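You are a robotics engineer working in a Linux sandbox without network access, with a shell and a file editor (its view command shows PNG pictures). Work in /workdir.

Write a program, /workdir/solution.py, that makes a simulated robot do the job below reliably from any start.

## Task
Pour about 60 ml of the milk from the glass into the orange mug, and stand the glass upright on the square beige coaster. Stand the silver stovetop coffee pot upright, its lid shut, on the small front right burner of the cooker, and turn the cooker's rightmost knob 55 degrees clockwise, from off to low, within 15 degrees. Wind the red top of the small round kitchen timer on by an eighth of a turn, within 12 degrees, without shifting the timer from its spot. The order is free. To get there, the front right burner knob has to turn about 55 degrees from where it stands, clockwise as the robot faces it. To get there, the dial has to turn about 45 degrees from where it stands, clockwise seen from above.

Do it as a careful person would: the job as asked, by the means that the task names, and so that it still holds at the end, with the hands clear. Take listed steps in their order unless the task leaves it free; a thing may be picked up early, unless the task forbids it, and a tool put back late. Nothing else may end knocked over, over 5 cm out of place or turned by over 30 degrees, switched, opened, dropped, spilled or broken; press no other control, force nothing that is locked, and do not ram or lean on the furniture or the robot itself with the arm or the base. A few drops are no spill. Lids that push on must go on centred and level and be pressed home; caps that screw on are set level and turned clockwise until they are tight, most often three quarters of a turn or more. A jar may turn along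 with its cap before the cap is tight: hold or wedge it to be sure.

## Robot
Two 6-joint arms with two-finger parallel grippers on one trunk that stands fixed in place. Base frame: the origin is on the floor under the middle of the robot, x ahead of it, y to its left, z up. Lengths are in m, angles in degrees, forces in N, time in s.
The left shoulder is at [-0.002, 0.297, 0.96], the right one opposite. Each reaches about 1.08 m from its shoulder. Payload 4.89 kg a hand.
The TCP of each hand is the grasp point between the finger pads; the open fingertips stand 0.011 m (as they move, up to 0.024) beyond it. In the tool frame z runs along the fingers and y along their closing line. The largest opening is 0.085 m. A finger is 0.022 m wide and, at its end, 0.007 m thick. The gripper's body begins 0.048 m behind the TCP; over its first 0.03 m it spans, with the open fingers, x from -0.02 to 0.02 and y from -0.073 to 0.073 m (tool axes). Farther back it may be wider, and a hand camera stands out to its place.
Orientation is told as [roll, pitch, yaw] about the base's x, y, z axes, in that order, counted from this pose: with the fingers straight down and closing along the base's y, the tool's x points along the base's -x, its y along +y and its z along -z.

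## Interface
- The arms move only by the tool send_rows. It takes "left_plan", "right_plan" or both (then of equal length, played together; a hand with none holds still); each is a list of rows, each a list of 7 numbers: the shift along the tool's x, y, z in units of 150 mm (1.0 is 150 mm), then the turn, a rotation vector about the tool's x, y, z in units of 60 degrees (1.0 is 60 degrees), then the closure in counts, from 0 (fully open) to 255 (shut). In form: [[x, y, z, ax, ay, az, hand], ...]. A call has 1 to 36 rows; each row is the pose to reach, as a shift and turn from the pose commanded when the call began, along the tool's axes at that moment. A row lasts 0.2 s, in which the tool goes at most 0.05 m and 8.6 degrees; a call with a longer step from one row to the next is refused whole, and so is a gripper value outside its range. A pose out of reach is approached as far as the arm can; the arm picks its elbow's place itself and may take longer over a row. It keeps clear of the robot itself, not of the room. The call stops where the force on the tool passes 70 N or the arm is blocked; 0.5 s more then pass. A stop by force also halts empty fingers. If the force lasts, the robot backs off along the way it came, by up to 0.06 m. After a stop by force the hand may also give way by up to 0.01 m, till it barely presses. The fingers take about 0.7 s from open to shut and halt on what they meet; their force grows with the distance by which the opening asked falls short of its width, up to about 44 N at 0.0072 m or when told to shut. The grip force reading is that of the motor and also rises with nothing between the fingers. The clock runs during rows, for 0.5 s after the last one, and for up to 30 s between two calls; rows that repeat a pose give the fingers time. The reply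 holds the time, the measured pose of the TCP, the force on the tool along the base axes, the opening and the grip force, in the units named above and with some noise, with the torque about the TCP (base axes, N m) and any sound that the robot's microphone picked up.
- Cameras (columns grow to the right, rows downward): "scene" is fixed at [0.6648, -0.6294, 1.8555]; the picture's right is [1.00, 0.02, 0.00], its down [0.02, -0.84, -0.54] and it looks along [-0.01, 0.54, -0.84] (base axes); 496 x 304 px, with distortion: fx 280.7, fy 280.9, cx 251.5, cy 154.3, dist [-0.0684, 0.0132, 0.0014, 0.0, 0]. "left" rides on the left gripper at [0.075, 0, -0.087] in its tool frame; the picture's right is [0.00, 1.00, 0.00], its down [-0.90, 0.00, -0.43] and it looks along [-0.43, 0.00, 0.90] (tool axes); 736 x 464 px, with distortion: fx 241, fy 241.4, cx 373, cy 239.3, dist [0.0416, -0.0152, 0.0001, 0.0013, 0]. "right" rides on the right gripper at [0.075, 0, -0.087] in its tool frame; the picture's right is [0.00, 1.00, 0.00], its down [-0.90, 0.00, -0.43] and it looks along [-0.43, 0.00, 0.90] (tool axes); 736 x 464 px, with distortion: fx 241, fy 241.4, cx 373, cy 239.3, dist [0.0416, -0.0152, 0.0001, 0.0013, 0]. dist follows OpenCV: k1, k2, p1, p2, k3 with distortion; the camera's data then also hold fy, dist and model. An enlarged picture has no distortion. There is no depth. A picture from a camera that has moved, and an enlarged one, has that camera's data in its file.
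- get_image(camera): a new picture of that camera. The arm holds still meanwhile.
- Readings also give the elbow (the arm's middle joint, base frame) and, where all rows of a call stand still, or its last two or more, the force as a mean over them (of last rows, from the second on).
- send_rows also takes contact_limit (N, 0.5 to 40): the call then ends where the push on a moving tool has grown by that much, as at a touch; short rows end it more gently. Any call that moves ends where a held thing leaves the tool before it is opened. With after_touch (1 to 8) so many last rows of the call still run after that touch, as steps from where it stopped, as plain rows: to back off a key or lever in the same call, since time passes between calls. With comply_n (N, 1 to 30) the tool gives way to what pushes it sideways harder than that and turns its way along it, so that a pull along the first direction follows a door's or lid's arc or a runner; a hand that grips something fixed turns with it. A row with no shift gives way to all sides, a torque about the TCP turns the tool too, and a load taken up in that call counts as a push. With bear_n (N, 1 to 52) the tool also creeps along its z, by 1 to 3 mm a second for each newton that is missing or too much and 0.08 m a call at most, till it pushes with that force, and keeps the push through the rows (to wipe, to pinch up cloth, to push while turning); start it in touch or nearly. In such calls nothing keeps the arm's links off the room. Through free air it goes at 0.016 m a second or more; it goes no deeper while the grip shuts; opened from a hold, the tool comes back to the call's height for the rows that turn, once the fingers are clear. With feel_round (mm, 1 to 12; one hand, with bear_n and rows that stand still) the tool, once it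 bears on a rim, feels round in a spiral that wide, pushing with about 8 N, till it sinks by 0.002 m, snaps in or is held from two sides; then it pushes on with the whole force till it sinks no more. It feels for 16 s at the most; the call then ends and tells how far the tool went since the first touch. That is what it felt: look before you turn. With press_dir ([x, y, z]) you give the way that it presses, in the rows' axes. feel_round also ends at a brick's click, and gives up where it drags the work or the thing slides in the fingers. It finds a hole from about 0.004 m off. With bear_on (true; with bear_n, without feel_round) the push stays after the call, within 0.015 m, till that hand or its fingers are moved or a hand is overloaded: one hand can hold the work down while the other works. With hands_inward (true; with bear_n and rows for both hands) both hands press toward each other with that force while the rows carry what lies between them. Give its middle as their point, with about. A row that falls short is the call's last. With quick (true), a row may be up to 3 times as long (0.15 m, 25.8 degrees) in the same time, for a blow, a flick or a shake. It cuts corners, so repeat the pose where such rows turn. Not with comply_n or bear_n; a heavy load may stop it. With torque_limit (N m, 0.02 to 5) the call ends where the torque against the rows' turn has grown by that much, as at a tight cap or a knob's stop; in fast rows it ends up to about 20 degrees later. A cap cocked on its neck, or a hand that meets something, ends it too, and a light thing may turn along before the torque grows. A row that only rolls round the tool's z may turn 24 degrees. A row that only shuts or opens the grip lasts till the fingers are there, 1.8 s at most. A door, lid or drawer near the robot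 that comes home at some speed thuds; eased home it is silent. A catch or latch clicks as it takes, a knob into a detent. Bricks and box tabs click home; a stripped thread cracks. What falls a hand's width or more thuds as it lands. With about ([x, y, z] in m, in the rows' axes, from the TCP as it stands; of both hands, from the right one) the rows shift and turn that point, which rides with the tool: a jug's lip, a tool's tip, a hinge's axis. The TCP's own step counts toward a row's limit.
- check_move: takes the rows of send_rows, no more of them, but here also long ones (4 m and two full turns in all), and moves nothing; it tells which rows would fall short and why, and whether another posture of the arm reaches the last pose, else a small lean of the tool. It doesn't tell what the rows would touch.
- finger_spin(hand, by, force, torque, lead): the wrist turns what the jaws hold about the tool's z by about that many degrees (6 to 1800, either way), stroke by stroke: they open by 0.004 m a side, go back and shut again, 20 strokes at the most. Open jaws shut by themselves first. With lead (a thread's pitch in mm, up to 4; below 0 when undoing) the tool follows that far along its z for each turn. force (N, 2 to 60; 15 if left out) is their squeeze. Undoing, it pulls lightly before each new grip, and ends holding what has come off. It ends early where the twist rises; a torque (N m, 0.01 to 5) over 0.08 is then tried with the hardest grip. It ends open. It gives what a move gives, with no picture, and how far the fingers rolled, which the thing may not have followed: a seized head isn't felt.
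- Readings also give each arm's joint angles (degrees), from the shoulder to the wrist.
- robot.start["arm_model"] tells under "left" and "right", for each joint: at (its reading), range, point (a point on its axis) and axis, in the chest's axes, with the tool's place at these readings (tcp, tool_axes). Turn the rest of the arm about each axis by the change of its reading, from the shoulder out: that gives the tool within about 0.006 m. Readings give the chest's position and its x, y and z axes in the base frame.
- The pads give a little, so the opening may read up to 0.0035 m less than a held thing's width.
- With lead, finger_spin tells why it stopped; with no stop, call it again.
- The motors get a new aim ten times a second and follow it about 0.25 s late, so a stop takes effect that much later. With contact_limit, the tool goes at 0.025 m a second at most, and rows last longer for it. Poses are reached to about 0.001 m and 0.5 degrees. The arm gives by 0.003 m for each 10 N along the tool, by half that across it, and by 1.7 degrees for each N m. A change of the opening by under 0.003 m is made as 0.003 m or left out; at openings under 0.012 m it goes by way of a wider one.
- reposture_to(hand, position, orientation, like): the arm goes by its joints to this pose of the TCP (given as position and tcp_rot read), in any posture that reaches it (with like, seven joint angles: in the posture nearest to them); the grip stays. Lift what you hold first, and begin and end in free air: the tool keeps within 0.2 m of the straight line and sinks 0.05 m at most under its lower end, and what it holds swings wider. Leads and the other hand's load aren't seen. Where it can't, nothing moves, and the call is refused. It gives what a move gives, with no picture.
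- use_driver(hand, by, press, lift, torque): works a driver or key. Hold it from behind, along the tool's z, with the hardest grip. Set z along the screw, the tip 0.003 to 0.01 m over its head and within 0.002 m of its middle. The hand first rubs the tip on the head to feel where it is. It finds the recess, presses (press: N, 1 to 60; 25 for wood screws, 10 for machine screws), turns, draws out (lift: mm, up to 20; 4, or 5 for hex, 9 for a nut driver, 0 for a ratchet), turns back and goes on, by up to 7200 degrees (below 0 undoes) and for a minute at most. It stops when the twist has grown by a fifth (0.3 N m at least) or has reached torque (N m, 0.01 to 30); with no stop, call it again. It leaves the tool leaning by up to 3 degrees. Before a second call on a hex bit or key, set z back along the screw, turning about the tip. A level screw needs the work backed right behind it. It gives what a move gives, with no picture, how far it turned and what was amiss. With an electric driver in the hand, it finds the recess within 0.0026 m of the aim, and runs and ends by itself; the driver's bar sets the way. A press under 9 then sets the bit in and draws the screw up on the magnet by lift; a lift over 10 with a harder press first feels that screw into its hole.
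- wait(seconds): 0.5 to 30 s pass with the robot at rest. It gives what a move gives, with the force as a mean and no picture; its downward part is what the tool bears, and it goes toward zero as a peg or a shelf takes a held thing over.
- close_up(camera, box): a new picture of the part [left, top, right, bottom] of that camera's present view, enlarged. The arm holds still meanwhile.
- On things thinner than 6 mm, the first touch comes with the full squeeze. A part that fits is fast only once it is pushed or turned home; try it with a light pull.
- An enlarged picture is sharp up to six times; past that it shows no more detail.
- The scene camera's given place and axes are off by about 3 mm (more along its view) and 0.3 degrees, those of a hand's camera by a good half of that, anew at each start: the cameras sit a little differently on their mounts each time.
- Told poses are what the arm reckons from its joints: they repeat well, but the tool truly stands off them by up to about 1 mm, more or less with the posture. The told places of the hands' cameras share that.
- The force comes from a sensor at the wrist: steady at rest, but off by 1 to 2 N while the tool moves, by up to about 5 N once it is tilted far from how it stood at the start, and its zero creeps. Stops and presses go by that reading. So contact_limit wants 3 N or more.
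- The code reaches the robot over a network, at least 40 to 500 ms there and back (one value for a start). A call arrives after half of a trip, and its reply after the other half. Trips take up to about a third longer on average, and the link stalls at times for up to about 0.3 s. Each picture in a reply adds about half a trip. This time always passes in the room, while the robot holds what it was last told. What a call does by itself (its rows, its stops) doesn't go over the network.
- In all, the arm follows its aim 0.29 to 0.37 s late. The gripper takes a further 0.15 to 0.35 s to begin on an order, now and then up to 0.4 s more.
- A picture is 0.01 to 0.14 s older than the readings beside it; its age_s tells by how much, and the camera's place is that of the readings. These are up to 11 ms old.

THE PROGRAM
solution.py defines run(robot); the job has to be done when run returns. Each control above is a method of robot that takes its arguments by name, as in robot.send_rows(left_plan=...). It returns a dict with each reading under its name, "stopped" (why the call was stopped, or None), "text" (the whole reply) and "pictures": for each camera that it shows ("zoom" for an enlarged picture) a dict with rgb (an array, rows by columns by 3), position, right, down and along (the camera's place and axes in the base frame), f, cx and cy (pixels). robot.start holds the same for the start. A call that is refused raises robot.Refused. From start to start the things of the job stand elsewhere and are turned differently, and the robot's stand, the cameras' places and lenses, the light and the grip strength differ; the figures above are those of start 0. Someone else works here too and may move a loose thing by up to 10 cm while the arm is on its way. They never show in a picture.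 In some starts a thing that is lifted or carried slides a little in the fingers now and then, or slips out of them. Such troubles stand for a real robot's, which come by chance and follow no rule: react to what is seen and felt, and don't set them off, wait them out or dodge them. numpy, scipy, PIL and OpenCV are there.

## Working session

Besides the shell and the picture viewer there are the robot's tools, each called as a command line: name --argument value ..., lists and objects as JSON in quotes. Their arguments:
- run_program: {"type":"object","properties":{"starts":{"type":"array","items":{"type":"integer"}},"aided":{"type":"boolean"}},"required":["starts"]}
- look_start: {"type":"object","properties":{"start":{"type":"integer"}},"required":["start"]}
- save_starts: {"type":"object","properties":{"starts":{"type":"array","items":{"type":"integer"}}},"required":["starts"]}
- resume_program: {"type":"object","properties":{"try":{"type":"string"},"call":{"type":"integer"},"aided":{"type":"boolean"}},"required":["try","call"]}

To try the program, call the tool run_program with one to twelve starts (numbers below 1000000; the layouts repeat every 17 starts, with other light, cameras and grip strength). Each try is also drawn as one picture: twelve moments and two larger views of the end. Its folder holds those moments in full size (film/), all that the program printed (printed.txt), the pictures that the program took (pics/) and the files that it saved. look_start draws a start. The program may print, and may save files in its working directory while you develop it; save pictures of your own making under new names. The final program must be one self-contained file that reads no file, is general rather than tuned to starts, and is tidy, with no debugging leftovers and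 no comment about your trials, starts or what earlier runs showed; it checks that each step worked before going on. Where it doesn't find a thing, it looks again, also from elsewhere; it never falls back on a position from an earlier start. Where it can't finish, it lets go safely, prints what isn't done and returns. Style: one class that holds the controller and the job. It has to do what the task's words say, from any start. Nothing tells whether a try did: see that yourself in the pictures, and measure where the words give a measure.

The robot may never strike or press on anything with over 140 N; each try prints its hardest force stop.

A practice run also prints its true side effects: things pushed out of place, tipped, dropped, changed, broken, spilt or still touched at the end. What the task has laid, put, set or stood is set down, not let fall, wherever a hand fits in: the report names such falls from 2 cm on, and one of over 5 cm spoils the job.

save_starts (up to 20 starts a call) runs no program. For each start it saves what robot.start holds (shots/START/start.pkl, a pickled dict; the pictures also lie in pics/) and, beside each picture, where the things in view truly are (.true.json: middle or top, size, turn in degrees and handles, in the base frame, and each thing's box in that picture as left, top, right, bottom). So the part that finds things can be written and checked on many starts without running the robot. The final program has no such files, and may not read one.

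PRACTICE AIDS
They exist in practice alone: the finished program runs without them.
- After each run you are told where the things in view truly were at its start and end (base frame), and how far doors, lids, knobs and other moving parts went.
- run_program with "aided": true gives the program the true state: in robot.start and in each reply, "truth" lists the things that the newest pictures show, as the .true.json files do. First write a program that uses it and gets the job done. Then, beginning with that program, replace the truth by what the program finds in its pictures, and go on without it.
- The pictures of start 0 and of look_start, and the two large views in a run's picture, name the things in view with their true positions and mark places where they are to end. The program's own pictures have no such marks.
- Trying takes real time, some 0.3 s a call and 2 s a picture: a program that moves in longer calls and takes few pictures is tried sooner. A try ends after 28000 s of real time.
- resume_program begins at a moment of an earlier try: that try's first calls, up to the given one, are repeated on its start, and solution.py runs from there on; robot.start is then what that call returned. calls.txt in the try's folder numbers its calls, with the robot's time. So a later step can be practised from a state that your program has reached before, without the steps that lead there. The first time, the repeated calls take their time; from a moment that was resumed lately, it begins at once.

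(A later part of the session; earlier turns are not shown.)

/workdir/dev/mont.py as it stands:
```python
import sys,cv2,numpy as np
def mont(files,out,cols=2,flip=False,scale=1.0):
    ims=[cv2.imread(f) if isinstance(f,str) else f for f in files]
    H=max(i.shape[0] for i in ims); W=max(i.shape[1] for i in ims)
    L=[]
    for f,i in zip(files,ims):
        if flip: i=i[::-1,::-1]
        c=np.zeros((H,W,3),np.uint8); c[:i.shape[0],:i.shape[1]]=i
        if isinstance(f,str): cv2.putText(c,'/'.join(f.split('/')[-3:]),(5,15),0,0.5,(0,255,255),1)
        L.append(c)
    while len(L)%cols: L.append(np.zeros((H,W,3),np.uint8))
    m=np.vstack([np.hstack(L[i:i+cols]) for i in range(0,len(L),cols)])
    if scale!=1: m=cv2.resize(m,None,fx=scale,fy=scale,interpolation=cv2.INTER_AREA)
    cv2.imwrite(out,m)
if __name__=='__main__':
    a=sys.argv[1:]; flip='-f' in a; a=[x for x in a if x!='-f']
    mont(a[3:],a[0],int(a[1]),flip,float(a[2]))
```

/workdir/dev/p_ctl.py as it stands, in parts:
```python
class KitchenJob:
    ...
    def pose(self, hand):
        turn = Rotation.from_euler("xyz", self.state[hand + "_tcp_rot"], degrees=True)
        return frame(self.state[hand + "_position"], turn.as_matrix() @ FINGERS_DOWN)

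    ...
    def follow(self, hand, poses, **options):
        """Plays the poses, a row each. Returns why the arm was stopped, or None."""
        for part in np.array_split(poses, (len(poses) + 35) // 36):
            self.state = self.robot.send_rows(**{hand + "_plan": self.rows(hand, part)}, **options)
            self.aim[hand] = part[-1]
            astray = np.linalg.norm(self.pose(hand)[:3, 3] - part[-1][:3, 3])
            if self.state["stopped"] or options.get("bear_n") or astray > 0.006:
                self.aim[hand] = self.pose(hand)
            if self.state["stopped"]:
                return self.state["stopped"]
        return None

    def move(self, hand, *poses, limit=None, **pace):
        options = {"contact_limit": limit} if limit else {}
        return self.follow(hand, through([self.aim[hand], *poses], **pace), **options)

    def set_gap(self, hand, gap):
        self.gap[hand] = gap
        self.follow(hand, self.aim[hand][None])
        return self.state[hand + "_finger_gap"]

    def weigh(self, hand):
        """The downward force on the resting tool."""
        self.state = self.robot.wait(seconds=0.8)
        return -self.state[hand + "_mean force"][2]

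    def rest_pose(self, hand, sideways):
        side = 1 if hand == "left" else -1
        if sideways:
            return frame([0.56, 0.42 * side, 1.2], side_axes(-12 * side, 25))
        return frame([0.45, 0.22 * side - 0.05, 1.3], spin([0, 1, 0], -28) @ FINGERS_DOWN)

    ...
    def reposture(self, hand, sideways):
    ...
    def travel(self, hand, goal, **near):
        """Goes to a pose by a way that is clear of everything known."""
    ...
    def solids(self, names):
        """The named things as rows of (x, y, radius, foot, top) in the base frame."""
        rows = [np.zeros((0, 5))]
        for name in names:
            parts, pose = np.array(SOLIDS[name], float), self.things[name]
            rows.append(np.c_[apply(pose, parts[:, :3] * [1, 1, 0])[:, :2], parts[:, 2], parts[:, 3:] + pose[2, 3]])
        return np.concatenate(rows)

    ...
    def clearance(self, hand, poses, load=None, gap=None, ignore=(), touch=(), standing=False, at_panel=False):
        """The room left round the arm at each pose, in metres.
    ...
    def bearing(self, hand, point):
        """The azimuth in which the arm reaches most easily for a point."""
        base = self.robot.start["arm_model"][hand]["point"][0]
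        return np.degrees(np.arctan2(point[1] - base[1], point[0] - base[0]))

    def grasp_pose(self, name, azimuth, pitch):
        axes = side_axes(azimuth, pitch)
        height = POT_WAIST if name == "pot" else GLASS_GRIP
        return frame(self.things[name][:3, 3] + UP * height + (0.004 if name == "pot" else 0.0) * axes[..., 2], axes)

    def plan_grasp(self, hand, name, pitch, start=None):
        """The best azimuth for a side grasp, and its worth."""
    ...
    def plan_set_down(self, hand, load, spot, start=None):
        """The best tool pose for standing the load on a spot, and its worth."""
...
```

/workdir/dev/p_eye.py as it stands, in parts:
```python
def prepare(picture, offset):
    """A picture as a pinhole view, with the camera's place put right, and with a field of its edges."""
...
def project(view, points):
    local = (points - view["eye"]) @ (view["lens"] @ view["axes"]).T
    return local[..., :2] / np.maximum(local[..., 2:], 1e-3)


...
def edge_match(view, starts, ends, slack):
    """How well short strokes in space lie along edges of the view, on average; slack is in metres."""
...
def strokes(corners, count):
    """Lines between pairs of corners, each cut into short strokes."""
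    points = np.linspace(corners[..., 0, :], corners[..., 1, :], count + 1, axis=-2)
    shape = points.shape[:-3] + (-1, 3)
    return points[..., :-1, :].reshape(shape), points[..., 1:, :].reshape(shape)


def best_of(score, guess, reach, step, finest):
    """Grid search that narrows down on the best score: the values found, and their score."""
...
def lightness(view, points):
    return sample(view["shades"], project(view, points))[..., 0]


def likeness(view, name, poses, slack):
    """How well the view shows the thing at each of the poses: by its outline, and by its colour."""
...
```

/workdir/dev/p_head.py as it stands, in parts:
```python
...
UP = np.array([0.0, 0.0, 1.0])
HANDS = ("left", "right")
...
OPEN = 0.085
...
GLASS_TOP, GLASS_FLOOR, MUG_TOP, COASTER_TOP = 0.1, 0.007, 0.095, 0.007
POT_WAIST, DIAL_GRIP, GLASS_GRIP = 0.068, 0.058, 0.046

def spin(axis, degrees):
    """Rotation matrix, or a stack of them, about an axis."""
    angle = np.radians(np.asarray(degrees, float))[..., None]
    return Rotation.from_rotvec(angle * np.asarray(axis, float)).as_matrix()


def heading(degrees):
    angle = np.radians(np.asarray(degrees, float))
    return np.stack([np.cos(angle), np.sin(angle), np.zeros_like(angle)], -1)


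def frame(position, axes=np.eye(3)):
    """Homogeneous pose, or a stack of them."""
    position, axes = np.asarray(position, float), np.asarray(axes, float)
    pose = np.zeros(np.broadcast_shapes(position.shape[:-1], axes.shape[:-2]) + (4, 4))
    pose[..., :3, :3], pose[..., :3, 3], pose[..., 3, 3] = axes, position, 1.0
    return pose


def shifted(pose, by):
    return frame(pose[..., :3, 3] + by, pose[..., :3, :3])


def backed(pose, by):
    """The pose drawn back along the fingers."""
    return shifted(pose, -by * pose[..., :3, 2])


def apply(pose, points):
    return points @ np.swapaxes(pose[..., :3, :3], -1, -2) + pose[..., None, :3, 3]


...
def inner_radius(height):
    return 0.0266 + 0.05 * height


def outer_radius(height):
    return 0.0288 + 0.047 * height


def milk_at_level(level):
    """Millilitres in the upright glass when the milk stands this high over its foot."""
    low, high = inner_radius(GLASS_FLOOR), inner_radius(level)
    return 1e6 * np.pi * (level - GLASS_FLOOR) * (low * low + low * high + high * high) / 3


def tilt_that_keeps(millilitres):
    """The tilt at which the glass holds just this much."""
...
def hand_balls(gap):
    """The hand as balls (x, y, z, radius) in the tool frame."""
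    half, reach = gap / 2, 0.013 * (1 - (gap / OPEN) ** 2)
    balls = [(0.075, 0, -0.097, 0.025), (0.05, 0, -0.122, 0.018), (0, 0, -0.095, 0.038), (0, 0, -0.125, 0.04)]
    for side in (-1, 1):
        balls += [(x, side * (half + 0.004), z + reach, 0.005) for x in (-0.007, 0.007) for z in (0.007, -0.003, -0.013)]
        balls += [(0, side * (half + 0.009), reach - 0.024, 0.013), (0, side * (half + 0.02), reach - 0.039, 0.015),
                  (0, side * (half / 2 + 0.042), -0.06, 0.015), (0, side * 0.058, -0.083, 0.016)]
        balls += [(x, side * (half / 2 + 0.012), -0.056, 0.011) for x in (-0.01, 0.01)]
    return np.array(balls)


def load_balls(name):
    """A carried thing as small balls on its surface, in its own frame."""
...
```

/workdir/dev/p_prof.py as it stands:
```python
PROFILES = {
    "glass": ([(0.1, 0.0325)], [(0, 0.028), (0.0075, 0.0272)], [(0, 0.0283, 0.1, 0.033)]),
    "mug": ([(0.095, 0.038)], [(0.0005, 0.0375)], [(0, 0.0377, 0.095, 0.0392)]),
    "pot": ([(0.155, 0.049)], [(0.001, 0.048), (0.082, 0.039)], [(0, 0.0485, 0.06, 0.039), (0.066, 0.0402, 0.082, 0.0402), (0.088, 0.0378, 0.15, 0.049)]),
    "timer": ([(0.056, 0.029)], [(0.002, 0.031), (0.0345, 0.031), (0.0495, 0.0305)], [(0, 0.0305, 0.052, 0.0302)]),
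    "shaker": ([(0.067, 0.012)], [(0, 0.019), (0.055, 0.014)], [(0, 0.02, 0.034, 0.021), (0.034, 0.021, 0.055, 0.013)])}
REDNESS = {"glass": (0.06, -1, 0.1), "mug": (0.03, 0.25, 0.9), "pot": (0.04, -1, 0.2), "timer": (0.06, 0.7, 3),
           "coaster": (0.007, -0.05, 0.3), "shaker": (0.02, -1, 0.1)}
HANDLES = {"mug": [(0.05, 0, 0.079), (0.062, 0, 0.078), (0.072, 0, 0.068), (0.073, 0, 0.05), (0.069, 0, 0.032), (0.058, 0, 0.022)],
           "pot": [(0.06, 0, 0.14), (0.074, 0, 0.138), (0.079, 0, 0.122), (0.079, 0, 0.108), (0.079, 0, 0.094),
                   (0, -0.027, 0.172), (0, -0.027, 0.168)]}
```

```bash
cd /workdir; cat >> dev/p_eye.py <<'E'


def milk_seen(view, pose):
    """The millilitres in the upright glass, from the height of the bright band on its near side."""
    local = apply(np.linalg.inv(pose), view["eye"][None])[0]
    ring = heading(np.degrees(np.arctan2(local[1], local[0])) + np.linspace(-55, 55, 45))
    heights = np.arange(0, 0.1, 0.0002)[:, None, None]
    light = lightness(view, apply(pose, inner_radius(heights) * ring + heights * UP))
    rise = np.clip(cv2.Sobel(cv2.GaussianBlur(light, (0, 0), 2.5), -1, 0, 1), -0.2, 0.2).mean(1)
    heights = heights.ravel()
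    floor = heights[np.argmax(rise * (heights < 0.014))]
    level = heights[np.argmin(rise * (heights > 0.014) * (heights < 0.08))]
    return milk_at_level(level), level, floor
E
python3 - <<'E'
import re
p='/workdir/dev/p_ctl.py'; s=open(p).read()
s=s.replace('''            self.aim[hand] = part[-1]
            astray = np.linalg.norm(self.pose(hand)[:3, 3] - part[-1][:3, 3])
            if self.state["stopped"] or options.get("bear_n") or astray > 0.006:
                self.aim[hand] = self.pose(hand)
''','''            self.aim[hand] = self.pose(hand)
''')
s=s.replace("(0, 0, -0.095, 0.038), (0, 0, -0.125, 0.04)]","(0, 0, -0.095, 0.038), (0, 0, -0.125, 0.04)]")
open(p,'w').write(s)
p='/workdir/dev/p_head.py'; s=open(p).read()
s=s.replace("(0, 0, -0.095, 0.038), (0, 0, -0.125, 0.04)]","(0, 0, -0.095, 0.038), (0, 0, -0.125, 0.04),\n             (-0.036, 0, -0.082, 0.018)]")
s=s.replace("POT_WAIST, DIAL_GRIP, GLASS_GRIP = 0.068,","POT_WAIST, DIAL_GRIP, GLASS_GRIP = 0.074,")
open(p,'w').write(s)
E
cat >> dev/p_prof.py <<'E'
HAND_EDGES = np.array([[[0.0089, 0.0427, 0.0123], [0.0088, 0.0503, 0.0122]], [[0.0065, 0.0426, 0.0118], [-0.0075, 0.0426, 0.0109]],
    [[-0.0099, 0.0426, 0.0073], [-0.0101, 0.0426, -0.0247]], [[0.0068, 0.0561, 0.0018], [0.0069, 0.0561, -0.0202]],
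    [[0.0195, 0.0062, -0.0532], [0.0195, 0.0127, -0.0532]], [[0.0176, 0.0005, -0.0538], [0.0194, 0.0054, -0.0535]]])
E
cat > dev/x_pour.py <<'E'

import pickle
def truth_things(T):
    out={}
    for n,k,off in (('glass','milk glass',0),('mug','mug',0.0195),('pot','stovetop coffee pot',0.019),('timer','kitchen timer',0),('coaster','coaster',0),('shaker','salt shaker',0)):
        if k in T:
            p=np.array(T[k]['centre'])-off*heading(T[k]['yaw']); p[2]=T[k]['foot_top_z'][0]
            out[n]=frame(p,spin(UP,T[k]['yaw']))
    return out
class Dev(KitchenJob):
    def setup(self):
        self.lens, self.mount, self.offset = {}, {}, {}
        for h in HANDS:
            v = prepare(self.state['pictures'][h], np.zeros(3))
            a,b=strokes(apply(self.pose(h),np.r_[HAND_EDGES,HAND_EDGES*[1,-1,1]]),8)
            self.offset[h] = best_of(lambda o,sl:edge_match(v,a-(o@v['axes'])[:,None],b-(o@v['axes'])[:,None],sl),np.zeros(3),[0.0075]*3,[0.0015]*3,0.0002)[0]
            self.lens[h] = v['lens']; self.mount[h] = np.linalg.inv(self.pose(h)) @ frame(v['eye'], v['axes'].T)
    def look(self, h, centre, r):
        c = self.pose(h) @ self.mount[h]; v = dict(eye=c[:3, 3], axes=c[:3, :3].T, lens=self.lens[h])
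        uv = project(v, centre); half = r*self.lens[h][0, 0]/((centre-v['eye'])@v['axes'][2])
        box = np.clip(np.r_[uv-half, uv+half], 0, [736, 464]*2).astype(int).tolist()
        r = self.robot.close_up(camera=h, box=box)
        self.T = {t['name']: t for t in r['truth']}
        return prepare(r['pictures']['zoom'], self.offset[h])
    def level(self, h, pose, tag):
        v = self.look(h, pose[:3, 3]+UP*0.05, 0.075)
        g, sc = best_of(lambda p, sl: likeness(v, 'glass', frame(pose[:3, 3]+p), sl), [0, 0, 0], [0.008, 0.008, 0.0], [0.002]*3, 0.0004)
        m = milk_seen(v, frame(pose[:3, 3]+g)); print(tag, np.round(g*1000, 1), round(sc, 2), np.round(m, 4))
        return m[0]
    def pour_poses(self, grip, azimuth, towards, tilts, onset):
        way = heading(towards)
        held = np.linalg.inv(grip)
        upright = spin(UP, azimuth - np.degrees(np.arctan2(held[1, 2], held[0, 2])))
        axes = spin(np.cross(UP, way), tilts) @ upright
        lip = upright.T @ way * outer_radius(GLASS_TOP) + UP * GLASS_TOP
        short = self.P['short'] + 0.04 * np.clip(1 - tilts / (onset - 12), 0, 1)
        spots = self.things["mug"][:3, 3] + UP * (MUG_TOP + 0.01) - short[:, None] * way
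        poses = frame(spots - axes @ lip, axes) @ held
        glass, fingers = load_balls("glass"), hand_balls(0.063)
        centres = apply(poses, np.r_[apply(grip, glass[:, :3]), fingers[:, :3]])
        keep = np.r_[glass[:, 3], fingers[:, 3]] + 0.005
        lift = np.zeros(len(tilts))
        for x, y, radius, _, top in self.solids(["mug"]):
            beside = np.maximum(np.hypot(centres[..., 0] - x, centres[..., 1] - y) - radius, 0)
            need = top + np.sqrt(np.maximum(keep ** 2 - beside ** 2, 0)) - centres[..., 2]
            lift = np.maximum(lift, np.where(beside < keep, need, 0).max(1))
        lift = np.maximum.accumulate(lift[::-1])[::-1]
        return shifted(poses, lift[:, None] * UP), lift
PARAMS = {}
def run(robot):
    global GLASS_GRIP
    j = Dev(robot); j.setup(); T = {t['name']: t for t in robot.start['truth']}
    j.things = truth_things(T); j.burner = np.array(T['front right burner']['top']); h = 'right'
    key = min(LAYOUTS, key=lambda k: np.hypot(*(np.array(LAYOUTS[k])-j.things['mug'][:2, 3])))
    P = j.P = dict(DEFAULT, **PARAMS.get(key, {})); print(key, P); GLASS_GRIP = P['grip']
    j.move(h, j.rest_pose(h, False)); j.things.update(truth_things({t['name']: t for t in robot.get_image(camera=h)['truth']}))
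    j.reposture(h, True)
    az, w = j.plan_grasp(h, 'glass', P['pitch'], j.aim[h]); g = j.grasp_pose('glass', az, P['pitch'])
    j.travel(h, backed(g, 0.12))
    j.look(h, j.things['glass'][:3, 3]+UP*0.05, 0.15); j.things.update(truth_things(j.T)); g = j.grasp_pose('glass', az, P['pitch'])
    milk = j.level(h, j.things['glass'], 'before')
    j.move(h, backed(g, 0.1), g, step=0.025); j.set_gap(h, 0.0)
    grip = np.linalg.inv(j.aim[h]) @ j.things['glass']; j.held[h] = ('glass', grip)
    j.move(h, shifted(g, UP*0.025), step=0.02, eased=True)
    j.level(h, j.pose(h) @ grip, 'in hand')
    onset, end = tilt_that_keeps(milk), tilt_that_keeps(milk-60)+P['extra']
    easy = j.bearing(h, j.things['mug'][:3, 3]); best = (-9, None); tl = np.r_[0, np.linspace(onset/3, end, 6)]
    for by in np.arange(-50, 51, 10.):
        for sg in (1, -1):
            o = (easy+by, easy+by+sg*P['gamma']); Q, lift = j.pour_poses(grip, *o, tl, onset)
            r = min(j.clearance(h, Q, ignore=['mug']).min(), 0.015)-0.3*np.interp(onset, tl, lift)-2e-5*abs(by)
            if r > best[0]: best = (r, o, np.interp([onset, end], tl, lift)+0.01)
    o = best[1]; print('pour', np.round(o), 'lip over rim', np.round(best[2], 3), 'onset', round(onset, 1), 'end', round(end, 1))
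    pre = onset-P['pre']; rate = P['rate']*0.2
    up = np.r_[np.linspace(0, pre, 10), pre, pre]
    j.travel(h, j.pour_poses(grip, *o, up, onset)[0][0])
    j.follow(h, j.pour_poses(grip, *o, up, onset)[0][1:])
    tilts = np.r_[np.linspace(pre, end, int(np.ceil((end-pre)/rate))+1)[1:], [end]*P['hold'], np.linspace(end, pre-8, int(np.ceil((end-pre+8)/(P['back']*0.2)))+1)[1:]]
    print(j.follow(h, j.pour_poses(grip, *o, tilts, onset)[0], **({'quick': True} if max(P['rate'], P['back']) > 42 else {})))
    j.look(h, j.things['mug'][:3, 3]+UP*0.06, 0.15)
    j.follow(h, j.pour_poses(grip, *o, np.linspace(pre-8, 0, 8), onset)[0][1:]); j.weigh(h); j.weigh(h)
    j.level(h, j.pose(h) @ grip, 'in hand after')
    spot = j.things['coaster'][:3, 3]+UP*COASTER_TOP
    p, w = j.plan_set_down(h, j.held[h], spot, j.aim[h])
    j.travel(h, shifted(p, UP*0.015)); j.move(h, shifted(p, -UP*0.008), limit=4, step=0.004)
    j.set_gap(h, OPEN); del j.held[h]; j.things['glass'] = p @ grip
    j.move(h, backed(j.aim[h], 0.12), step=0.03)
    print('left the glass', round(milk-j.level(h, j.things['glass'], 'after'), 1))
LAYOUTS = {0:(.974,-.065),1:(.819,.042),2:(.725,-.208),3:(.773,-.157),4:(.656,-.186),5:(.86,-.048),6:(.935,-.052),7:(.861,.008),8:(.89,-.046),9:(.88,-.016),10:(.737,.025),11:(.955,-.181),12:(.885,-.152),13:(.971,-.085),14:(.843,-.046),15:(.783,.03),16:(.886,-.079)}
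DEFAULT = dict(grip=0.04, pitch=14, gamma=90, short=0.005, extra=0, pre=10, rate=35, hold=8, back=40)
E
cat > /tmp/par.py <<'E'
PARAMS = {2: dict(gamma=40), 4: dict(gamma=40, rate=10), 3: dict(gamma=60), 12: dict(gamma=60, extra=12, hold=1), 14: dict(), 8: dict(extra=12, hold=1), 11: dict(short=-0.012), 13: dict(extra=18, hold=1, rate=80, back=80)}
E
cat dev/p_head.py dev/p_prof.py dev/p_eye.py dev/p_ctl.py dev/x_pour.py /tmp/par.py > solution.py; python3 -c "import solution"
```

```text
(no output)
```

run_program --starts '[2,4,3,12,14,8,11,13]' --aided true

```text
start 2: the program crashed; ended at 23 s after 13 calls; force stops 0; side effects: salt shaker was pushed out of place; dirty mug was pushed out of place; milk glass is still touched; picture: runs/007_start2/film.png
truly, at the start (base frame, m): milk glass middle [0.869, -0.367, 0.96], turned 94.0 degrees; mug middle [0.716, -0.225, 0.958], turned -119.0 degrees; coaster middle [0.515, -0.363, 0.913], turned 155.0 degrees; stovetop coffee pot middle [0.589, 0.018, 0.985], turned 12.0 degrees; front right burner top [0.595, 0.28, 0.928], turned -90.0 degrees; front right burner knob middle [0.955, 0.16, 1.05], turned to 0.0 degrees (shut 0.0, open 165.0); dial middle [0.535, -0.135, 0.958], turned to 0.0 degrees (shut 0.0, open 355.0); kitchen timer middle [0.535, -0.135, 0.927], turned -35.0 degrees; stovetop coffee pot lid middle [0.57, 0.013, 1.065], turned to -0.0 degrees (shut 0.0, open 105.0)
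truly, at the end (base frame, m): milk glass middle [0.68, -0.148, 1.008], turned 69.0 degrees; mug middle [0.622, -0.111, 0.958], turned -72.0 degrees; coaster middle [0.515, -0.363, 0.913], turned 155.0 degrees; stovetop coffee pot middle [0.589, 0.018, 0.985], turned 12.0 degrees; front right burner top [0.595, 0.28, 0.928], turned -90.0 degrees; front right burner knob middle [0.955, 0.16, 1.05], turned to 0.0 degrees (shut 0.0, open 165.0); dial middle [0.535, -0.135, 0.958], turned to 0.0 degrees (shut 0.0, open 355.0); kitchen timer middle [0.535, -0.135, 0.927], turned -35.0 degrees; stovetop coffee pot lid middle [0.57, 0.013, 1.065], turned to -0.0 degrees (shut 0.0, open 105.0); pan cabinet drawer middle [0.664, -0.24, 0.745], slid to 0.0 (shut 0.0, open 0.404); salt shaker middle [0.81, -0.461, 0.944], turned 56.0 degrees
truly, parts that move: front right burner knob turns from 0 (shut) to 165 (open) degrees: 0 at the start, 0 to 0 on the way, 0 at the end; dial turns from 0 (shut) to 355 (open) degrees: 0 at the start, 0 to 0 on the way, 0 at the end; stovetop coffee pot lid turns from 0 (shut) to 105 (open) degrees: -0 at the start, -0 to -0 on the way, -0 at the end; pan cabinet drawer slides from 0 (shut) to 404 (open) mm: 0 at the start, 0 to 0 on the way, 0 at the end
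2 {'grip': 0.04, 'pitch': 14, 'gamma': 40, 'short': 0.005, 'extra': 0, 'pre': 10, 'rate': 35, 'hold': 8, 'back': 40}
before [ 2.8 -2.   0. ] 0.52 [1.310146e+02 5.920000e-02 7.600000e-03]
in hand [ 1.5 -2.6  0. ] 0.43 [1.271806e+02 5.780000e-02 8.000000e-04]
pour [-12. -52.] lip over rim [0.032 0.017] onset 53.1 end 65.8
Traceback (most recent call last):
  File "solution.py", line 687, in run
    print(j.follow(h, j.pour_poses(grip, *o, tilts, onset)[0], **({'quick': True} if max(P['rate'], P['back']) > 42 else {})))
          ~~~~~~~~^^^^^^^^^^^^^^^^^^^^^^^^^^^^^^^^^^^^^^^^^^^^^^^^^^^^^^^^^^^^^^^^^^^^^^^^^^^^^^^^^^^^^^^^^^^^^^^^^^^^^^^^^^^
  File "solution.py", line 335, in follow
    self.state = self.robot.send_rows(**{hand + "_plan": self.rows(hand, part)}, **options)
                 ~~~~~~~~~~~~~~~~~~~~^^^^^^^^^^^^^^^^^^^^^^^^^^^^^^^^^^^^^^^^^^^^^^^^^^^^^^
Refused: row 1 steps farther than a row can; nothing moved

start 4: the program ran to its end; ended at 48 s after 23 calls; force stops 0; side effects: none; picture: runs/007_start4/film.png
truly, at the start (base frame, m): milk glass middle [0.934, -0.18, 0.96], turned -62.0 degrees; mug middle [0.649, -0.204, 0.958], turned -111.0 degrees; coaster middle [0.701, -0.445, 0.913], turned 77.0 degrees; stovetop coffee pot middle [0.67, 0.09, 0.985], turned 7.0 degrees; front right burner top [0.645, 0.33, 0.928], turned -90.0 degrees; front right burner knob middle [1.005, 0.21, 1.05], turned to 0.0 degrees (shut 0.0, open 165.0); dial middle [0.545, -0.075, 0.958], turned to 0.0 degrees (shut 0.0, open 355.0); kitchen timer middle [0.545, -0.075, 0.927], turned -96.0 degrees; stovetop coffee pot lid middle [0.651, 0.086, 1.065], turned to -0.0 degrees (shut 0.0, open 105.0); salt shaker middle [0.795, -0.4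, 0.944], turned 90.0 degrees
truly, at the end (base frame, m): milk glass middle [0.701, -0.445, 0.967], turned -91.0 degrees; mug middle [0.649, -0.204, 0.958], turned -111.0 degrees; coaster middle [0.701, -0.445, 0.913], turned 77.0 degrees; stovetop coffee pot middle [0.67, 0.09, 0.985], turned 7.0 degrees; front right burner top [0.645, 0.33, 0.928], turned -90.0 degrees; front right burner knob middle [1.005, 0.21, 1.05], turned to 0.0 degrees (shut 0.0, open 165.0); dial middle [0.545, -0.075, 0.958], turned to 0.0 degrees (shut 0.0, open 355.0); kitchen timer middle [0.545, -0.075, 0.927], turned -96.0 degrees; salt shaker middle [0.795, -0.4, 0.944], turned 90.0 degrees; celery end middle [0.589, -0.687, 0.924], turned -180.0 degrees; scrap dish middle [0.58, -0.7, 0.931], turned -180.0 degrees; carrot end middle [0.565, -0.699, 0.925], turned 180.0 degrees; lemon rind middle [0.586, -0.711, 0.924], turned -178.0 degrees; pan cabinet drawer middle [0.714, -0.19, 0.745], slid to 0.0 (shut 0.0, open 0.404); stovetop coffee pot lid middle [0.651, 0.086, 1.065], turned to -0.0 degrees (shut 0.0, open 105.0)
truly, parts that move: front right burner knob turns from 0 (shut) to 165 (open) degrees: 0 at the start, 0 to 0 on the way, 0 at the end; dial turns from 0 (shut) to 355 (open) degrees: 0 at the start, 0 to 0 on the way, 0 at the end; stovetop coffee pot lid turns from 0 (shut) to 105 (open) degrees: -0 at the start, -0 to -0 on the way, -0 at the end; pan cabinet drawer slides from 0 (shut) to 404 (open) mm: 0 at the start, 0 to 0 on the way, 0 at the end; dill shaker flap turns from 0 (shut) to 130 (open) degrees: -0 at the start, -0 to -0 on the way, -0 at the end
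4 {'grip': 0.04, 'pitch': 14, 'gamma': 40, 'short': 0.005, 'extra': 0, 'pre': 10, 'rate': 10, 'hold': 8, 'back': 40}
before [ 2.5 -2.8  0. ] 0.43 [1.201083e+02 5.520000e-02 7.400000e-03]
in hand [ 1.7 -0.9  0. ] 0.31 [1.222777e+02 5.600000e-02 4.000000e-03]
pour [  1. -39.] lip over rim [0.029 0.016] onset 55.7 end 68.1
None
in hand after [ 0.7 -1.4  0. ] 0.31 [9.97921e+01 4.76000e-02 2.40000e-03]
after [ 1.5 -4.8  0. ] 0.52 [7.23331e+01 3.70000e-02 6.80000e-03]
left the glass 47.8

start 3: the program ran to its end; ended at 39 s after 23 calls; force stops 0; side effects: none; picture: runs/007_start3/film.png
truly, at the start (base frame, m): milk glass middle [0.624, -0.113, 0.96], turned 28.0 degrees; mug middle [0.792, -0.163, 0.958], turned -17.0 degrees; coaster middle [0.448, -0.411, 0.913], turned 17.0 degrees; stovetop coffee pot middle [0.568, 0.049, 0.985], turned -149.0 degrees; front right burner top [0.545, 0.33, 0.928], turned -90.0 degrees; front right burner knob middle [0.905, 0.21, 1.05], turned to 0.0 degrees (shut 0.0, open 165.0); dial middle [0.471, -0.215, 0.958], turned to 0.0 degrees (shut 0.0, open 355.0); kitchen timer middle [0.471, -0.215, 0.927], turned -29.0 degrees; stovetop coffee pot lid middle [0.583, 0.061, 1.065], turned to -0.0 degrees (shut 0.0, open 105.0); salt shaker middle [0.788, -0.4, 0.944], turned 90.0 degrees
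truly, at the end (base frame, m): milk glass middle [0.449, -0.412, 0.967], turned -1.0 degrees; mug middle [0.792, -0.163, 0.958], turned -17.0 degrees; coaster middle [0.448, -0.411, 0.913], turned 17.0 degrees; stovetop coffee pot middle [0.568, 0.049, 0.985], turned -149.0 degrees; front right burner top [0.545, 0.33, 0.928], turned -90.0 degrees; front right burner knob middle [0.905, 0.21, 1.05], turned to 0.0 degrees (shut 0.0, open 165.0); dial middle [0.471, -0.215, 0.958], turned to 0.0 degrees (shut 0.0, open 355.0); kitchen timer middle [0.471, -0.215, 0.927], turned -29.0 degrees; stovetop coffee pot lid middle [0.583, 0.061, 1.065], turned to -0.0 degrees (shut 0.0, open 105.0); celery end middle [0.489, -0.687, 0.924], turned -180.0 degrees; carrot end middle [0.465, -0.699, 0.925], turned 180.0 degrees; scrap dish middle [0.48, -0.7, 0.931], turned -180.0 degrees; lemon rind middle [0.486, -0.711, 0.924], turned -178.0 degrees; pan cabinet drawer middle [0.614, -0.19, 0.745], slid to 0.0 (shut 0.0, open 0.404); salt shaker middle [0.788, -0.4, 0.944], turned 90.0 degrees
truly, parts that move: front right burner knob turns from 0 (shut) to 165 (open) degrees: 0 at the start, 0 to 0 on the way, 0 at the end; dial turns from 0 (shut) to 355 (open) degrees: 0 at the start, 0 to 0 on the way, 0 at the end; stovetop coffee pot lid turns from 0 (shut) to 105 (open) degrees: -0 at the start, -0 to -0 on the way, -0 at the end; pan cabinet drawer slides from 0 (shut) to 404 (open) mm: 0 at the start, 0 to 0 on the way, 0 at the end; dill shaker flap turns from 0 (shut) to 130 (open) degrees: -0 at the start, -0 to -0 on the way, -0 at the end
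3 {'grip': 0.04, 'pitch': 14, 'gamma': 60, 'short': 0.005, 'extra': 0, 'pre': 10, 'rate': 35, 'hold': 8, 'back': 40}
before [ 4.5 -1.7  0. ] 0.53 [1.45974e+02 6.46000e-02 6.60000e-03]
in hand [ 2.2 -0.5  0. ] 0.45 [1.487741e+02 6.560000e-02 7.800000e-03]
pour [ 20. -40.] lip over rim [0.048 0.019] onset 49.0 end 62.7
None
in hand after [2.6 0.8 0. ] 0.41 [1.056187e+02 4.980000e-02 5.200000e-03]
after [ 5.1 -2.1  0. ] 0.47 [1.848657e+02 7.820000e-02 7.200000e-03]
left the glass -38.9

start 12: the program ran to its end; ended at 43 s after 23 calls; force stops 0; side effects: none; picture: runs/007_start12/film.png
truly, at the start (base frame, m): milk glass middle [0.586, -0.434, 0.96], turned 97.0 degrees; mug middle [0.903, -0.143, 0.958], turned 26.0 degrees; coaster middle [0.712, -0.213, 0.913], turned 97.0 degrees; stovetop coffee pot middle [0.704, 0.043, 0.985], turned 67.0 degrees; front right burner top [0.595, 0.33, 0.928], turned -90.0 degrees; front right burner knob middle [0.955, 0.21, 1.05], turned to 0.0 degrees (shut 0.0, open 165.0); dial middle [0.519, -0.099, 0.958], turned to 0.0 degrees (shut 0.0, open 355.0); kitchen timer middle [0.519, -0.099, 0.927], turned 148.0 degrees; stovetop coffee pot lid middle [0.698, 0.025, 1.065], turned to -0.0 degrees (shut 0.0, open 105.0)
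truly, at the end (base frame, m): milk glass middle [0.712, -0.213, 0.967], turned 115.0 degrees; mug middle [0.903, -0.143, 0.958], turned 26.0 degrees; coaster middle [0.712, -0.213, 0.913], turned 97.0 degrees; stovetop coffee pot middle [0.704, 0.043, 0.985], turned 67.0 degrees; front right burner top [0.595, 0.33, 0.928], turned -90.0 degrees; front right burner knob middle [0.955, 0.21, 1.05], turned to 0.0 degrees (shut 0.0, open 165.0); dial middle [0.519, -0.099, 0.958], turned to 0.0 degrees (shut 0.0, open 355.0); kitchen timer middle [0.519, -0.099, 0.927], turned 148.0 degrees; salt shaker middle [0.751, -0.4, 0.944], turned 90.0 degrees; pan cabinet drawer middle [0.664, -0.19, 0.745], slid to 0.0 (shut 0.0, open 0.404); stovetop coffee pot lid middle [0.698, 0.025, 1.065], turned to -0.0 degrees (shut 0.0, open 105.0)
truly, parts that move: front right burner knob turns from 0 (shut) to 165 (open) degrees: 0 at the start, 0 to 0 on the way, 0 at the end; dial turns from 0 (shut) to 355 (open) degrees: 0 at the start, 0 to 0 on the way, 0 at the end; stovetop coffee pot lid turns from 0 (shut) to 105 (open) degrees: -0 at the start, -0 to -0 on the way, -0 at the end; pan cabinet drawer slides from 0 (shut) to 404 (open) mm: 0 at the start, 0 to 0 on the way, 0 at the end; dill shaker flap turns from 0 (shut) to 130 (open) degrees: -0 at the start, -0 to -0 on the way, -0 at the end
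12 {'grip': 0.04, 'pitch': 14, 'gamma': 60, 'short': 0.005, 'extra': 12, 'pre': 10, 'rate': 35, 'hold': 1, 'back': 40}
before [ 3.2 -2.3  0. ] 0.57 [1.168652e+02 5.400000e-02 7.000000e-03]
in hand [ 0.6 -1.8  0. ] 0.48 [1.244531e+02 5.680000e-02 1.060000e-02]
pour [  8. -52.] lip over rim [0.027 0.01 ] onset 56.5 end 80.8
None
in hand after [1.2 0.6 0. ] 0.46 [4.68585e+01 2.68000e-02 4.80000e-03]
after [ 3.5 -1.1  0. ] 0.53 [4.53886e+01 2.62000e-02 6.40000e-03]
left the glass 71.5

start 14: the program ran to its end; ended at 47 s after 23 calls; force stops 0; side effects: none; picture: runs/007_start14/film.png
truly, at the start (base frame, m): milk glass middle [0.807, -0.203, 0.96], turned -103.0 degrees; mug middle [0.825, -0.038, 0.958], turned 155.0 degrees; coaster middle [0.496, -0.386, 0.913], turned 3.0 degrees; stovetop coffee pot middle [0.661, 0.033, 0.985], turned 5.0 degrees; front right burner top [0.595, 0.28, 0.928], turned -90.0 degrees; front right burner knob middle [0.955, 0.16, 1.05], turned to 0.0 degrees (shut 0.0, open 165.0); dial middle [0.533, -0.137, 0.958], turned to 0.0 degrees (shut 0.0, open 355.0); kitchen timer middle [0.533, -0.137, 0.927], turned 119.0 degrees; stovetop coffee pot lid middle [0.642, 0.029, 1.065], turned to -0.0 degrees (shut 0.0, open 105.0)
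truly, at the end (base frame, m): milk glass middle [0.495, -0.387, 0.967], turned -145.0 degrees; mug middle [0.825, -0.038, 0.958], turned 155.0 degrees; coaster middle [0.496, -0.386, 0.913], turned 3.0 degrees; stovetop coffee pot middle [0.661, 0.033, 0.985], turned 5.0 degrees; front right burner top [0.595, 0.28, 0.928], turned -90.0 degrees; front right burner knob middle [0.955, 0.16, 1.05], turned to 0.0 degrees (shut 0.0, open 165.0); dial middle [0.533, -0.137, 0.958], turned to 0.0 degrees (shut 0.0, open 355.0); kitchen timer middle [0.533, -0.137, 0.927], turned 119.0 degrees; stovetop coffee pot lid middle [0.642, 0.029, 1.065], turned to -0.0 degrees (shut 0.0, open 105.0); pan cabinet drawer middle [0.664, -0.24, 0.745], slid to 0.0 (shut 0.0, open 0.404); scrap dish middle [0.53, -0.75, 0.931], turned -180.0 degrees
truly, parts that move: front right burner knob turns from 0 (shut) to 165 (open) degrees: 0 at the start, 0 to 0 on the way, 0 at the end; dial turns from 0 (shut) to 355 (open) degrees: 0 at the start, 0 to 0 on the way, 0 at the end; stovetop coffee pot lid turns from 0 (shut) to 105 (open) degrees: -0 at the start, -0 to -0 on the way, -0 at the end; pan cabinet drawer slides from 0 (shut) to 404 (open) mm: 0 at the start, 0 to 0 on the way, 0 at the end; dill shaker flap turns from 0 (shut) to 130 (open) degrees: -0 at the start, -0 to -0 on the way, -0 at the end
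14 {'grip': 0.04, 'pitch': 14, 'gamma': 90, 'short': 0.005, 'extra': 0, 'pre': 10, 'rate': 35, 'hold': 8, 'back': 40}
before [ 4.8 -0.4  0. ] 0.47 [1.420695e+02 6.320000e-02 6.800000e-03]
in hand [ 3.2 -1.2  0. ] 0.36 [1.454151e+02 6.440000e-02 7.400000e-03]
pour [ 26. 116.] lip over rim [0.065 0.053] onset 50.2 end 63.5
None
in hand after [2.2 0.  0. ] 0.35 [3.80864e+01 2.32000e-02 8.00000e-03]
after [ 2.5 -5.6  0. ] 0.51 [1.813634e+02 7.700000e-02 7.000000e-03]
left the glass -39.3

start 8: the program ran to its end; ended at 39 s after 23 calls; force stops 0; side effects: spilled 9 ml or g; something was spilt; picture: runs/007_start8/film.png
truly, at the start (base frame, m): milk glass middle [0.801, -0.211, 0.96], turned -50.0 degrees; mug middle [0.871, -0.048, 0.958], turned -173.0 degrees; coaster middle [0.555, -0.429, 0.913], turned 51.0 degrees; stovetop coffee pot middle [0.673, 0.05, 0.985], turned 108.0 degrees; front right burner top [0.595, 0.33, 0.928], turned -90.0 degrees; front right burner knob middle [0.955, 0.21, 1.05], turned to 0.0 degrees (shut 0.0, open 165.0); dial middle [0.53, -0.089, 0.958], turned to 0.0 degrees (shut 0.0, open 355.0); kitchen timer middle [0.53, -0.089, 0.927], turned -151.0 degrees; stovetop coffee pot lid middle [0.681, 0.032, 1.065], turned to -0.0 degrees (shut 0.0, open 105.0)
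truly, at the end (base frame, m): milk glass middle [0.555, -0.429, 0.967], turned -65.0 degrees; mug middle [0.871, -0.048, 0.958], turned -173.0 degrees; coaster middle [0.555, -0.429, 0.913], turned 51.0 degrees; stovetop coffee pot middle [0.673, 0.05, 0.985], turned 108.0 degrees; front right burner top [0.595, 0.33, 0.928], turned -90.0 degrees; front right burner knob middle [0.955, 0.21, 1.05], turned to 0.0 degrees (shut 0.0, open 165.0); dial middle [0.53, -0.089, 0.958], turned to 0.0 degrees (shut 0.0, open 355.0); kitchen timer middle [0.53, -0.089, 0.927], turned -151.0 degrees; celery end middle [0.539, -0.687, 0.924], turned -180.0 degrees; carrot end middle [0.514, -0.699, 0.925], turned 180.0 degrees; scrap dish middle [0.53, -0.7, 0.931], turned -180.0 degrees; lemon rind middle [0.536, -0.712, 0.924], turned -178.0 degrees; stovetop coffee pot lid middle [0.681, 0.032, 1.065], turned to -0.0 degrees (shut 0.0, open 105.0); pan cabinet drawer middle [0.664, -0.19, 0.745], slid to 0.0 (shut 0.0, open 0.404); salt shaker middle [0.853, -0.4, 0.944], turned 90.0 degrees
truly, parts that move: front right burner knob turns from 0 (shut) to 165 (open) degrees: 0 at the start, 0 to 0 on the way, 0 at the end; dial turns from 0 (shut) to 355 (open) degrees: 0 at the start, 0 to 0 on the way, 0 at the end; stovetop coffee pot lid turns from 0 (shut) to 105 (open) degrees: -0 at the start, -0 to -0 on the way, -0 at the end; pan cabinet drawer slides from 0 (shut) to 404 (open) mm: 0 at the start, 0 to 0 on the way, 0 at the end; dill shaker flap turns from 0 (shut) to 130 (open) degrees: -0 at the start, -0 to -0 on the way, -0 at the end; cloves shaker flap turns from 0 (shut) to 130 (open) degrees: -0 at the start, -0 to -0 on the way, -0 at the end
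8 {'grip': 0.04, 'pitch': 14, 'gamma': 90, 'short': 0.005, 'extra': 12, 'pre': 10, 'rate': 35, 'hold': 1, 'back': 40}
before [1.7 2.6 0. ] 0.55 [1.239087e+02 5.660000e-02 7.400000e-03]
in hand [0.2 1.4 0. ] 0.42 [1.277272e+02 5.800000e-02 9.400000e-03]
pour [ 24. 114.] lip over rim [0.061 0.01 ] onset 54.9 end 79.3
None
in hand after [0.4 1.6 0. ] 0.36 [5.37599e+01 2.96000e-02 7.60000e-03]
after [1.5 1.9 0. ] 0.57 [5.07937e+01 2.84000e-02 7.40000e-03]
left the glass 73.1

start 11: the program ran to its end; ended at 50 s after 23 calls; force stops 0; side effects: spilled 5 ml or g; something was spilt; picture: runs/007_start11/film.png
truly, at the start (base frame, m): milk glass middle [0.742, -0.479, 0.96], turned -91.0 degrees; mug middle [0.936, -0.179, 0.958], turned 173.0 degrees; coaster middle [0.677, -0.318, 0.913], turned -23.0 degrees; stovetop coffee pot middle [0.866, 0.035, 0.985], turned 13.0 degrees; front right burner top [0.645, 0.28, 0.928], turned -90.0 degrees; front right burner knob middle [1.005, 0.16, 1.05], turned to 0.0 degrees (shut 0.0, open 165.0); dial middle [0.623, -0.006, 0.958], turned to 0.0 degrees (shut 0.0, open 355.0); kitchen timer middle [0.623, -0.006, 0.927], turned -60.0 degrees
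truly, at the end (base frame, m): milk glass middle [0.677, -0.318, 0.967], turned -69.0 degrees; mug middle [0.936, -0.179, 0.958], turned 173.0 degrees; coaster middle [0.677, -0.318, 0.913], turned -23.0 degrees; stovetop coffee pot middle [0.866, 0.035, 0.985], turned 13.0 degrees; front right burner top [0.645, 0.28, 0.928], turned -90.0 degrees; front right burner knob middle [1.005, 0.16, 1.05], turned to 0.0 degrees (shut 0.0, open 165.0); dial middle [0.623, -0.006, 0.958], turned to 0.0 degrees (shut 0.0, open 355.0); kitchen timer middle [0.623, -0.006, 0.927], turned -60.0 degrees; pan cabinet drawer middle [0.714, -0.24, 0.745], slid to 0.0 (shut 0.0, open 0.404); celery end middle [0.589, -0.737, 0.924], turned -180.0 degrees; carrot end middle [0.565, -0.749, 0.925], turned 180.0 degrees; scrap dish middle [0.58, -0.75, 0.931], turned -180.0 degrees; lemon rind middle [0.586, -0.761, 0.924], turned -178.0 degrees; salt shaker middle [0.982, -0.45, 0.944], turned 90.0 degrees
truly, parts that move: front right burner knob turns from 0 (shut) to 165 (open) degrees: 0 at the start, 0 to 0 on the way, 0 at the end; dial turns from 0 (shut) to 355 (open) degrees: 0 at the start, 0 to 0 on the way, 0 at the end; pan cabinet drawer slides from 0 (shut) to 404 (open) mm: 0 at the start, 0 to 0 on the way, 0 at the end; cloves shaker flap turns from 0 (shut) to 130 (open) degrees: -0 at the start, -0 to -0 on the way, -0 at the end; dill shaker flap turns from 0 (shut) to 130 (open) degrees: -0 at the start, -0 to -0 on the way, -0 at the end; nutmeg shaker flap turns from 0 (shut) to 130 (open) degrees: -0 at the start, -0 to -0 on the way, -0 at the end; stovetop coffee pot lid turns from 0 (shut) to 105 (open) degrees: -0 at the start, -0 to -0 on the way, -0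 at the end
11 {'grip': 0.04, 'pitch': 14, 'gamma': 90, 'short': -0.012, 'extra': 0, 'pre': 10, 'rate': 35, 'hold': 8, 'back': 40}
before [3.7 0.9 0. ] 0.53 [1.222777e+02 5.600000e-02 7.400000e-03]
in hand [0.6 0.6 0. ] 0.35 [1.376296e+02 6.160000e-02 1.380000e-02]
pour [ 15. 105.] lip over rim [0.063 0.055] onset 55.2 end 67.7
None
in hand after [1.5 1.1 0. ] 0.31 [9.24401e+01 4.48000e-02 1.02000e-02]
after [4.3 0.9 0. ] 0.51 [8.05159e+01 4.02000e-02 6.20000e-03]
left the glass 41.8

start 13: the program ran to its end; ended at 38 s after 23 calls; force stops 0; side effects: spilled 60 ml or g; something was spilt; picture: runs/007_start13/film.png
truly, at the start (base frame, m): milk glass middle [0.937, -0.307, 0.96], turned -93.0 degrees; mug middle [0.977, -0.104, 0.958], turned -72.0 degrees; coaster middle [0.823, -0.326, 0.913], turned -37.0 degrees; stovetop coffee pot middle [0.816, -0.02, 0.985], turned -70.0 degrees; front right burner top [0.645, 0.28, 0.928], turned -90.0 degrees; front right burner knob middle [1.005, 0.16, 1.05], turned to 0.0 degrees (shut 0.0, open 165.0); dial middle [0.607, -0.059, 0.958], turned to 0.0 degrees (shut 0.0, open 355.0); kitchen timer middle [0.607, -0.059, 0.927], turned 2.0 degrees; stovetop coffee pot lid middle [0.808, -0.002, 1.065], turned to -0.0 degrees (shut 0.0, open 105.0)
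truly, at the end (base frame, m): milk glass middle [0.823, -0.325, 0.967], turned -55.0 degrees; mug middle [0.977, -0.104, 0.958], turned -72.0 degrees; coaster middle [0.823, -0.326, 0.913], turned -37.0 degrees; stovetop coffee pot middle [0.816, -0.02, 0.985], turned -70.0 degrees; front right burner top [0.645, 0.28, 0.928], turned -90.0 degrees; front right burner knob middle [1.005, 0.16, 1.05], turned to 0.0 degrees (shut 0.0, open 165.0); dial middle [0.607, -0.059, 0.958], turned to 0.0 degrees (shut 0.0, open 355.0); kitchen timer middle [0.607, -0.059, 0.927], turned 2.0 degrees; pan cabinet drawer middle [0.714, -0.24, 0.745], slid to 0.0 (shut 0.0, open 0.404); salt shaker middle [0.943, -0.45, 0.944], turned 90.0 degrees; stovetop coffee pot lid middle [0.808, -0.002, 1.065], turned to -0.0 degrees (shut 0.0, open 105.0)
truly, parts that move: front right burner knob turns from 0 (shut) to 165 (open) degrees: 0 at the start, 0 to 0 on the way, 0 at the end; dial turns from 0 (shut) to 355 (open) degrees: 0 at the start, 0 to 0 on the way, 0 at the end; stovetop coffee pot lid turns from 0 (shut) to 105 (open) degrees: -0 at the start, -0 to -0 on the way, -0 at the end; pan cabinet drawer slides from 0 (shut) to 404 (open) mm: 0 at the start, 0 to 0 on the way, 0 at the end; nutmeg shaker flap turns from 0 (shut) to 130 (open) degrees: -0 at the start, -0 to -0 on the way, -0 at the end; dill shaker flap turns from 0 (shut) to 130 (open) degrees: -0 at the start, -0 to -0 on the way, -0 at the end; cloves shaker flap turns from 0 (shut) to 130 (open) degrees: -0 at the start, -0 to -0 on the way, -0 at the end
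13 {'grip': 0.04, 'pitch': 14, 'gamma': 90, 'short': 0.005, 'extra': 18, 'pre': 10, 'rate': 80, 'hold': 1, 'back': 80}
before [-0.5 -3.9  0. ] 0.38 [1.493353e+02 6.580000e-02 7.200000e-03]
in hand [ 0.6 -2.   0. ] 0.27 [1.493353e+02 6.580000e-02 5.200000e-03]
pour [ 20. 110.] lip over rim [0.067 0.025] onset 48.0 end 80.1
None
in hand after [-1.1 -1.5  0. ] 0.34 [7.6413e+01 3.8600e-02 1.3800e-02]
after [ 2.3 -2.8  0. ] 0.45 [5.87318e+01 3.16000e-02 6.80000e-03]
left the glass 90.6
```

View /workdir/runs/007_start2/film.png

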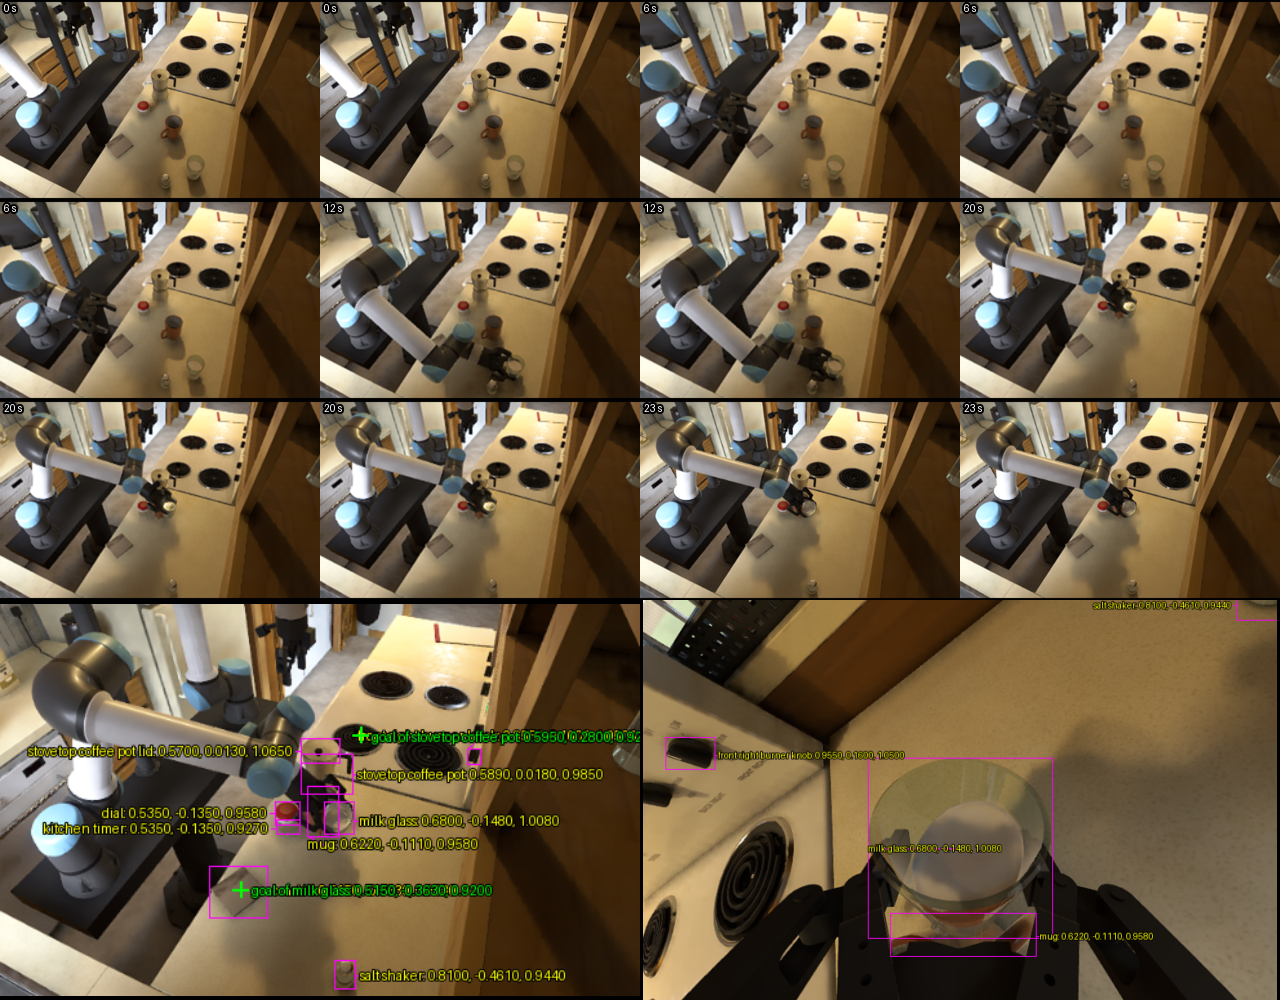

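```bash
cd /workdir; cat runs/007_start2/calls.txt | cut -c1-200; ls runs/007_start4/pics | grep png; python3 dev/mont.py /tmp/m.png 3 0.8 $(for s in 4 3 12 14 8 11 13; do ls runs/007_start$s/pics/*zoom.png | sed -n 4p; done)
```

```text
1 1.7 s send_rows
2 1.8 s get_image
3 5.5 s reposture_to
4 7.9 s send_rows
5 8.1 s close_up
6 8.3 s close_up
7 10.2 s send_rows
8 12.4 s send_rows
9 13.8 s send_rows
10 13.9 s close_up
11 20.1 s send_rows
12 23.1 s send_rows
000_left.png
000_right.png
000_scene.png
002_right.png
006_zoom.png
007_zoom.png
012_zoom.png
018_zoom.png
023_zoom.png
029_zoom.png
```

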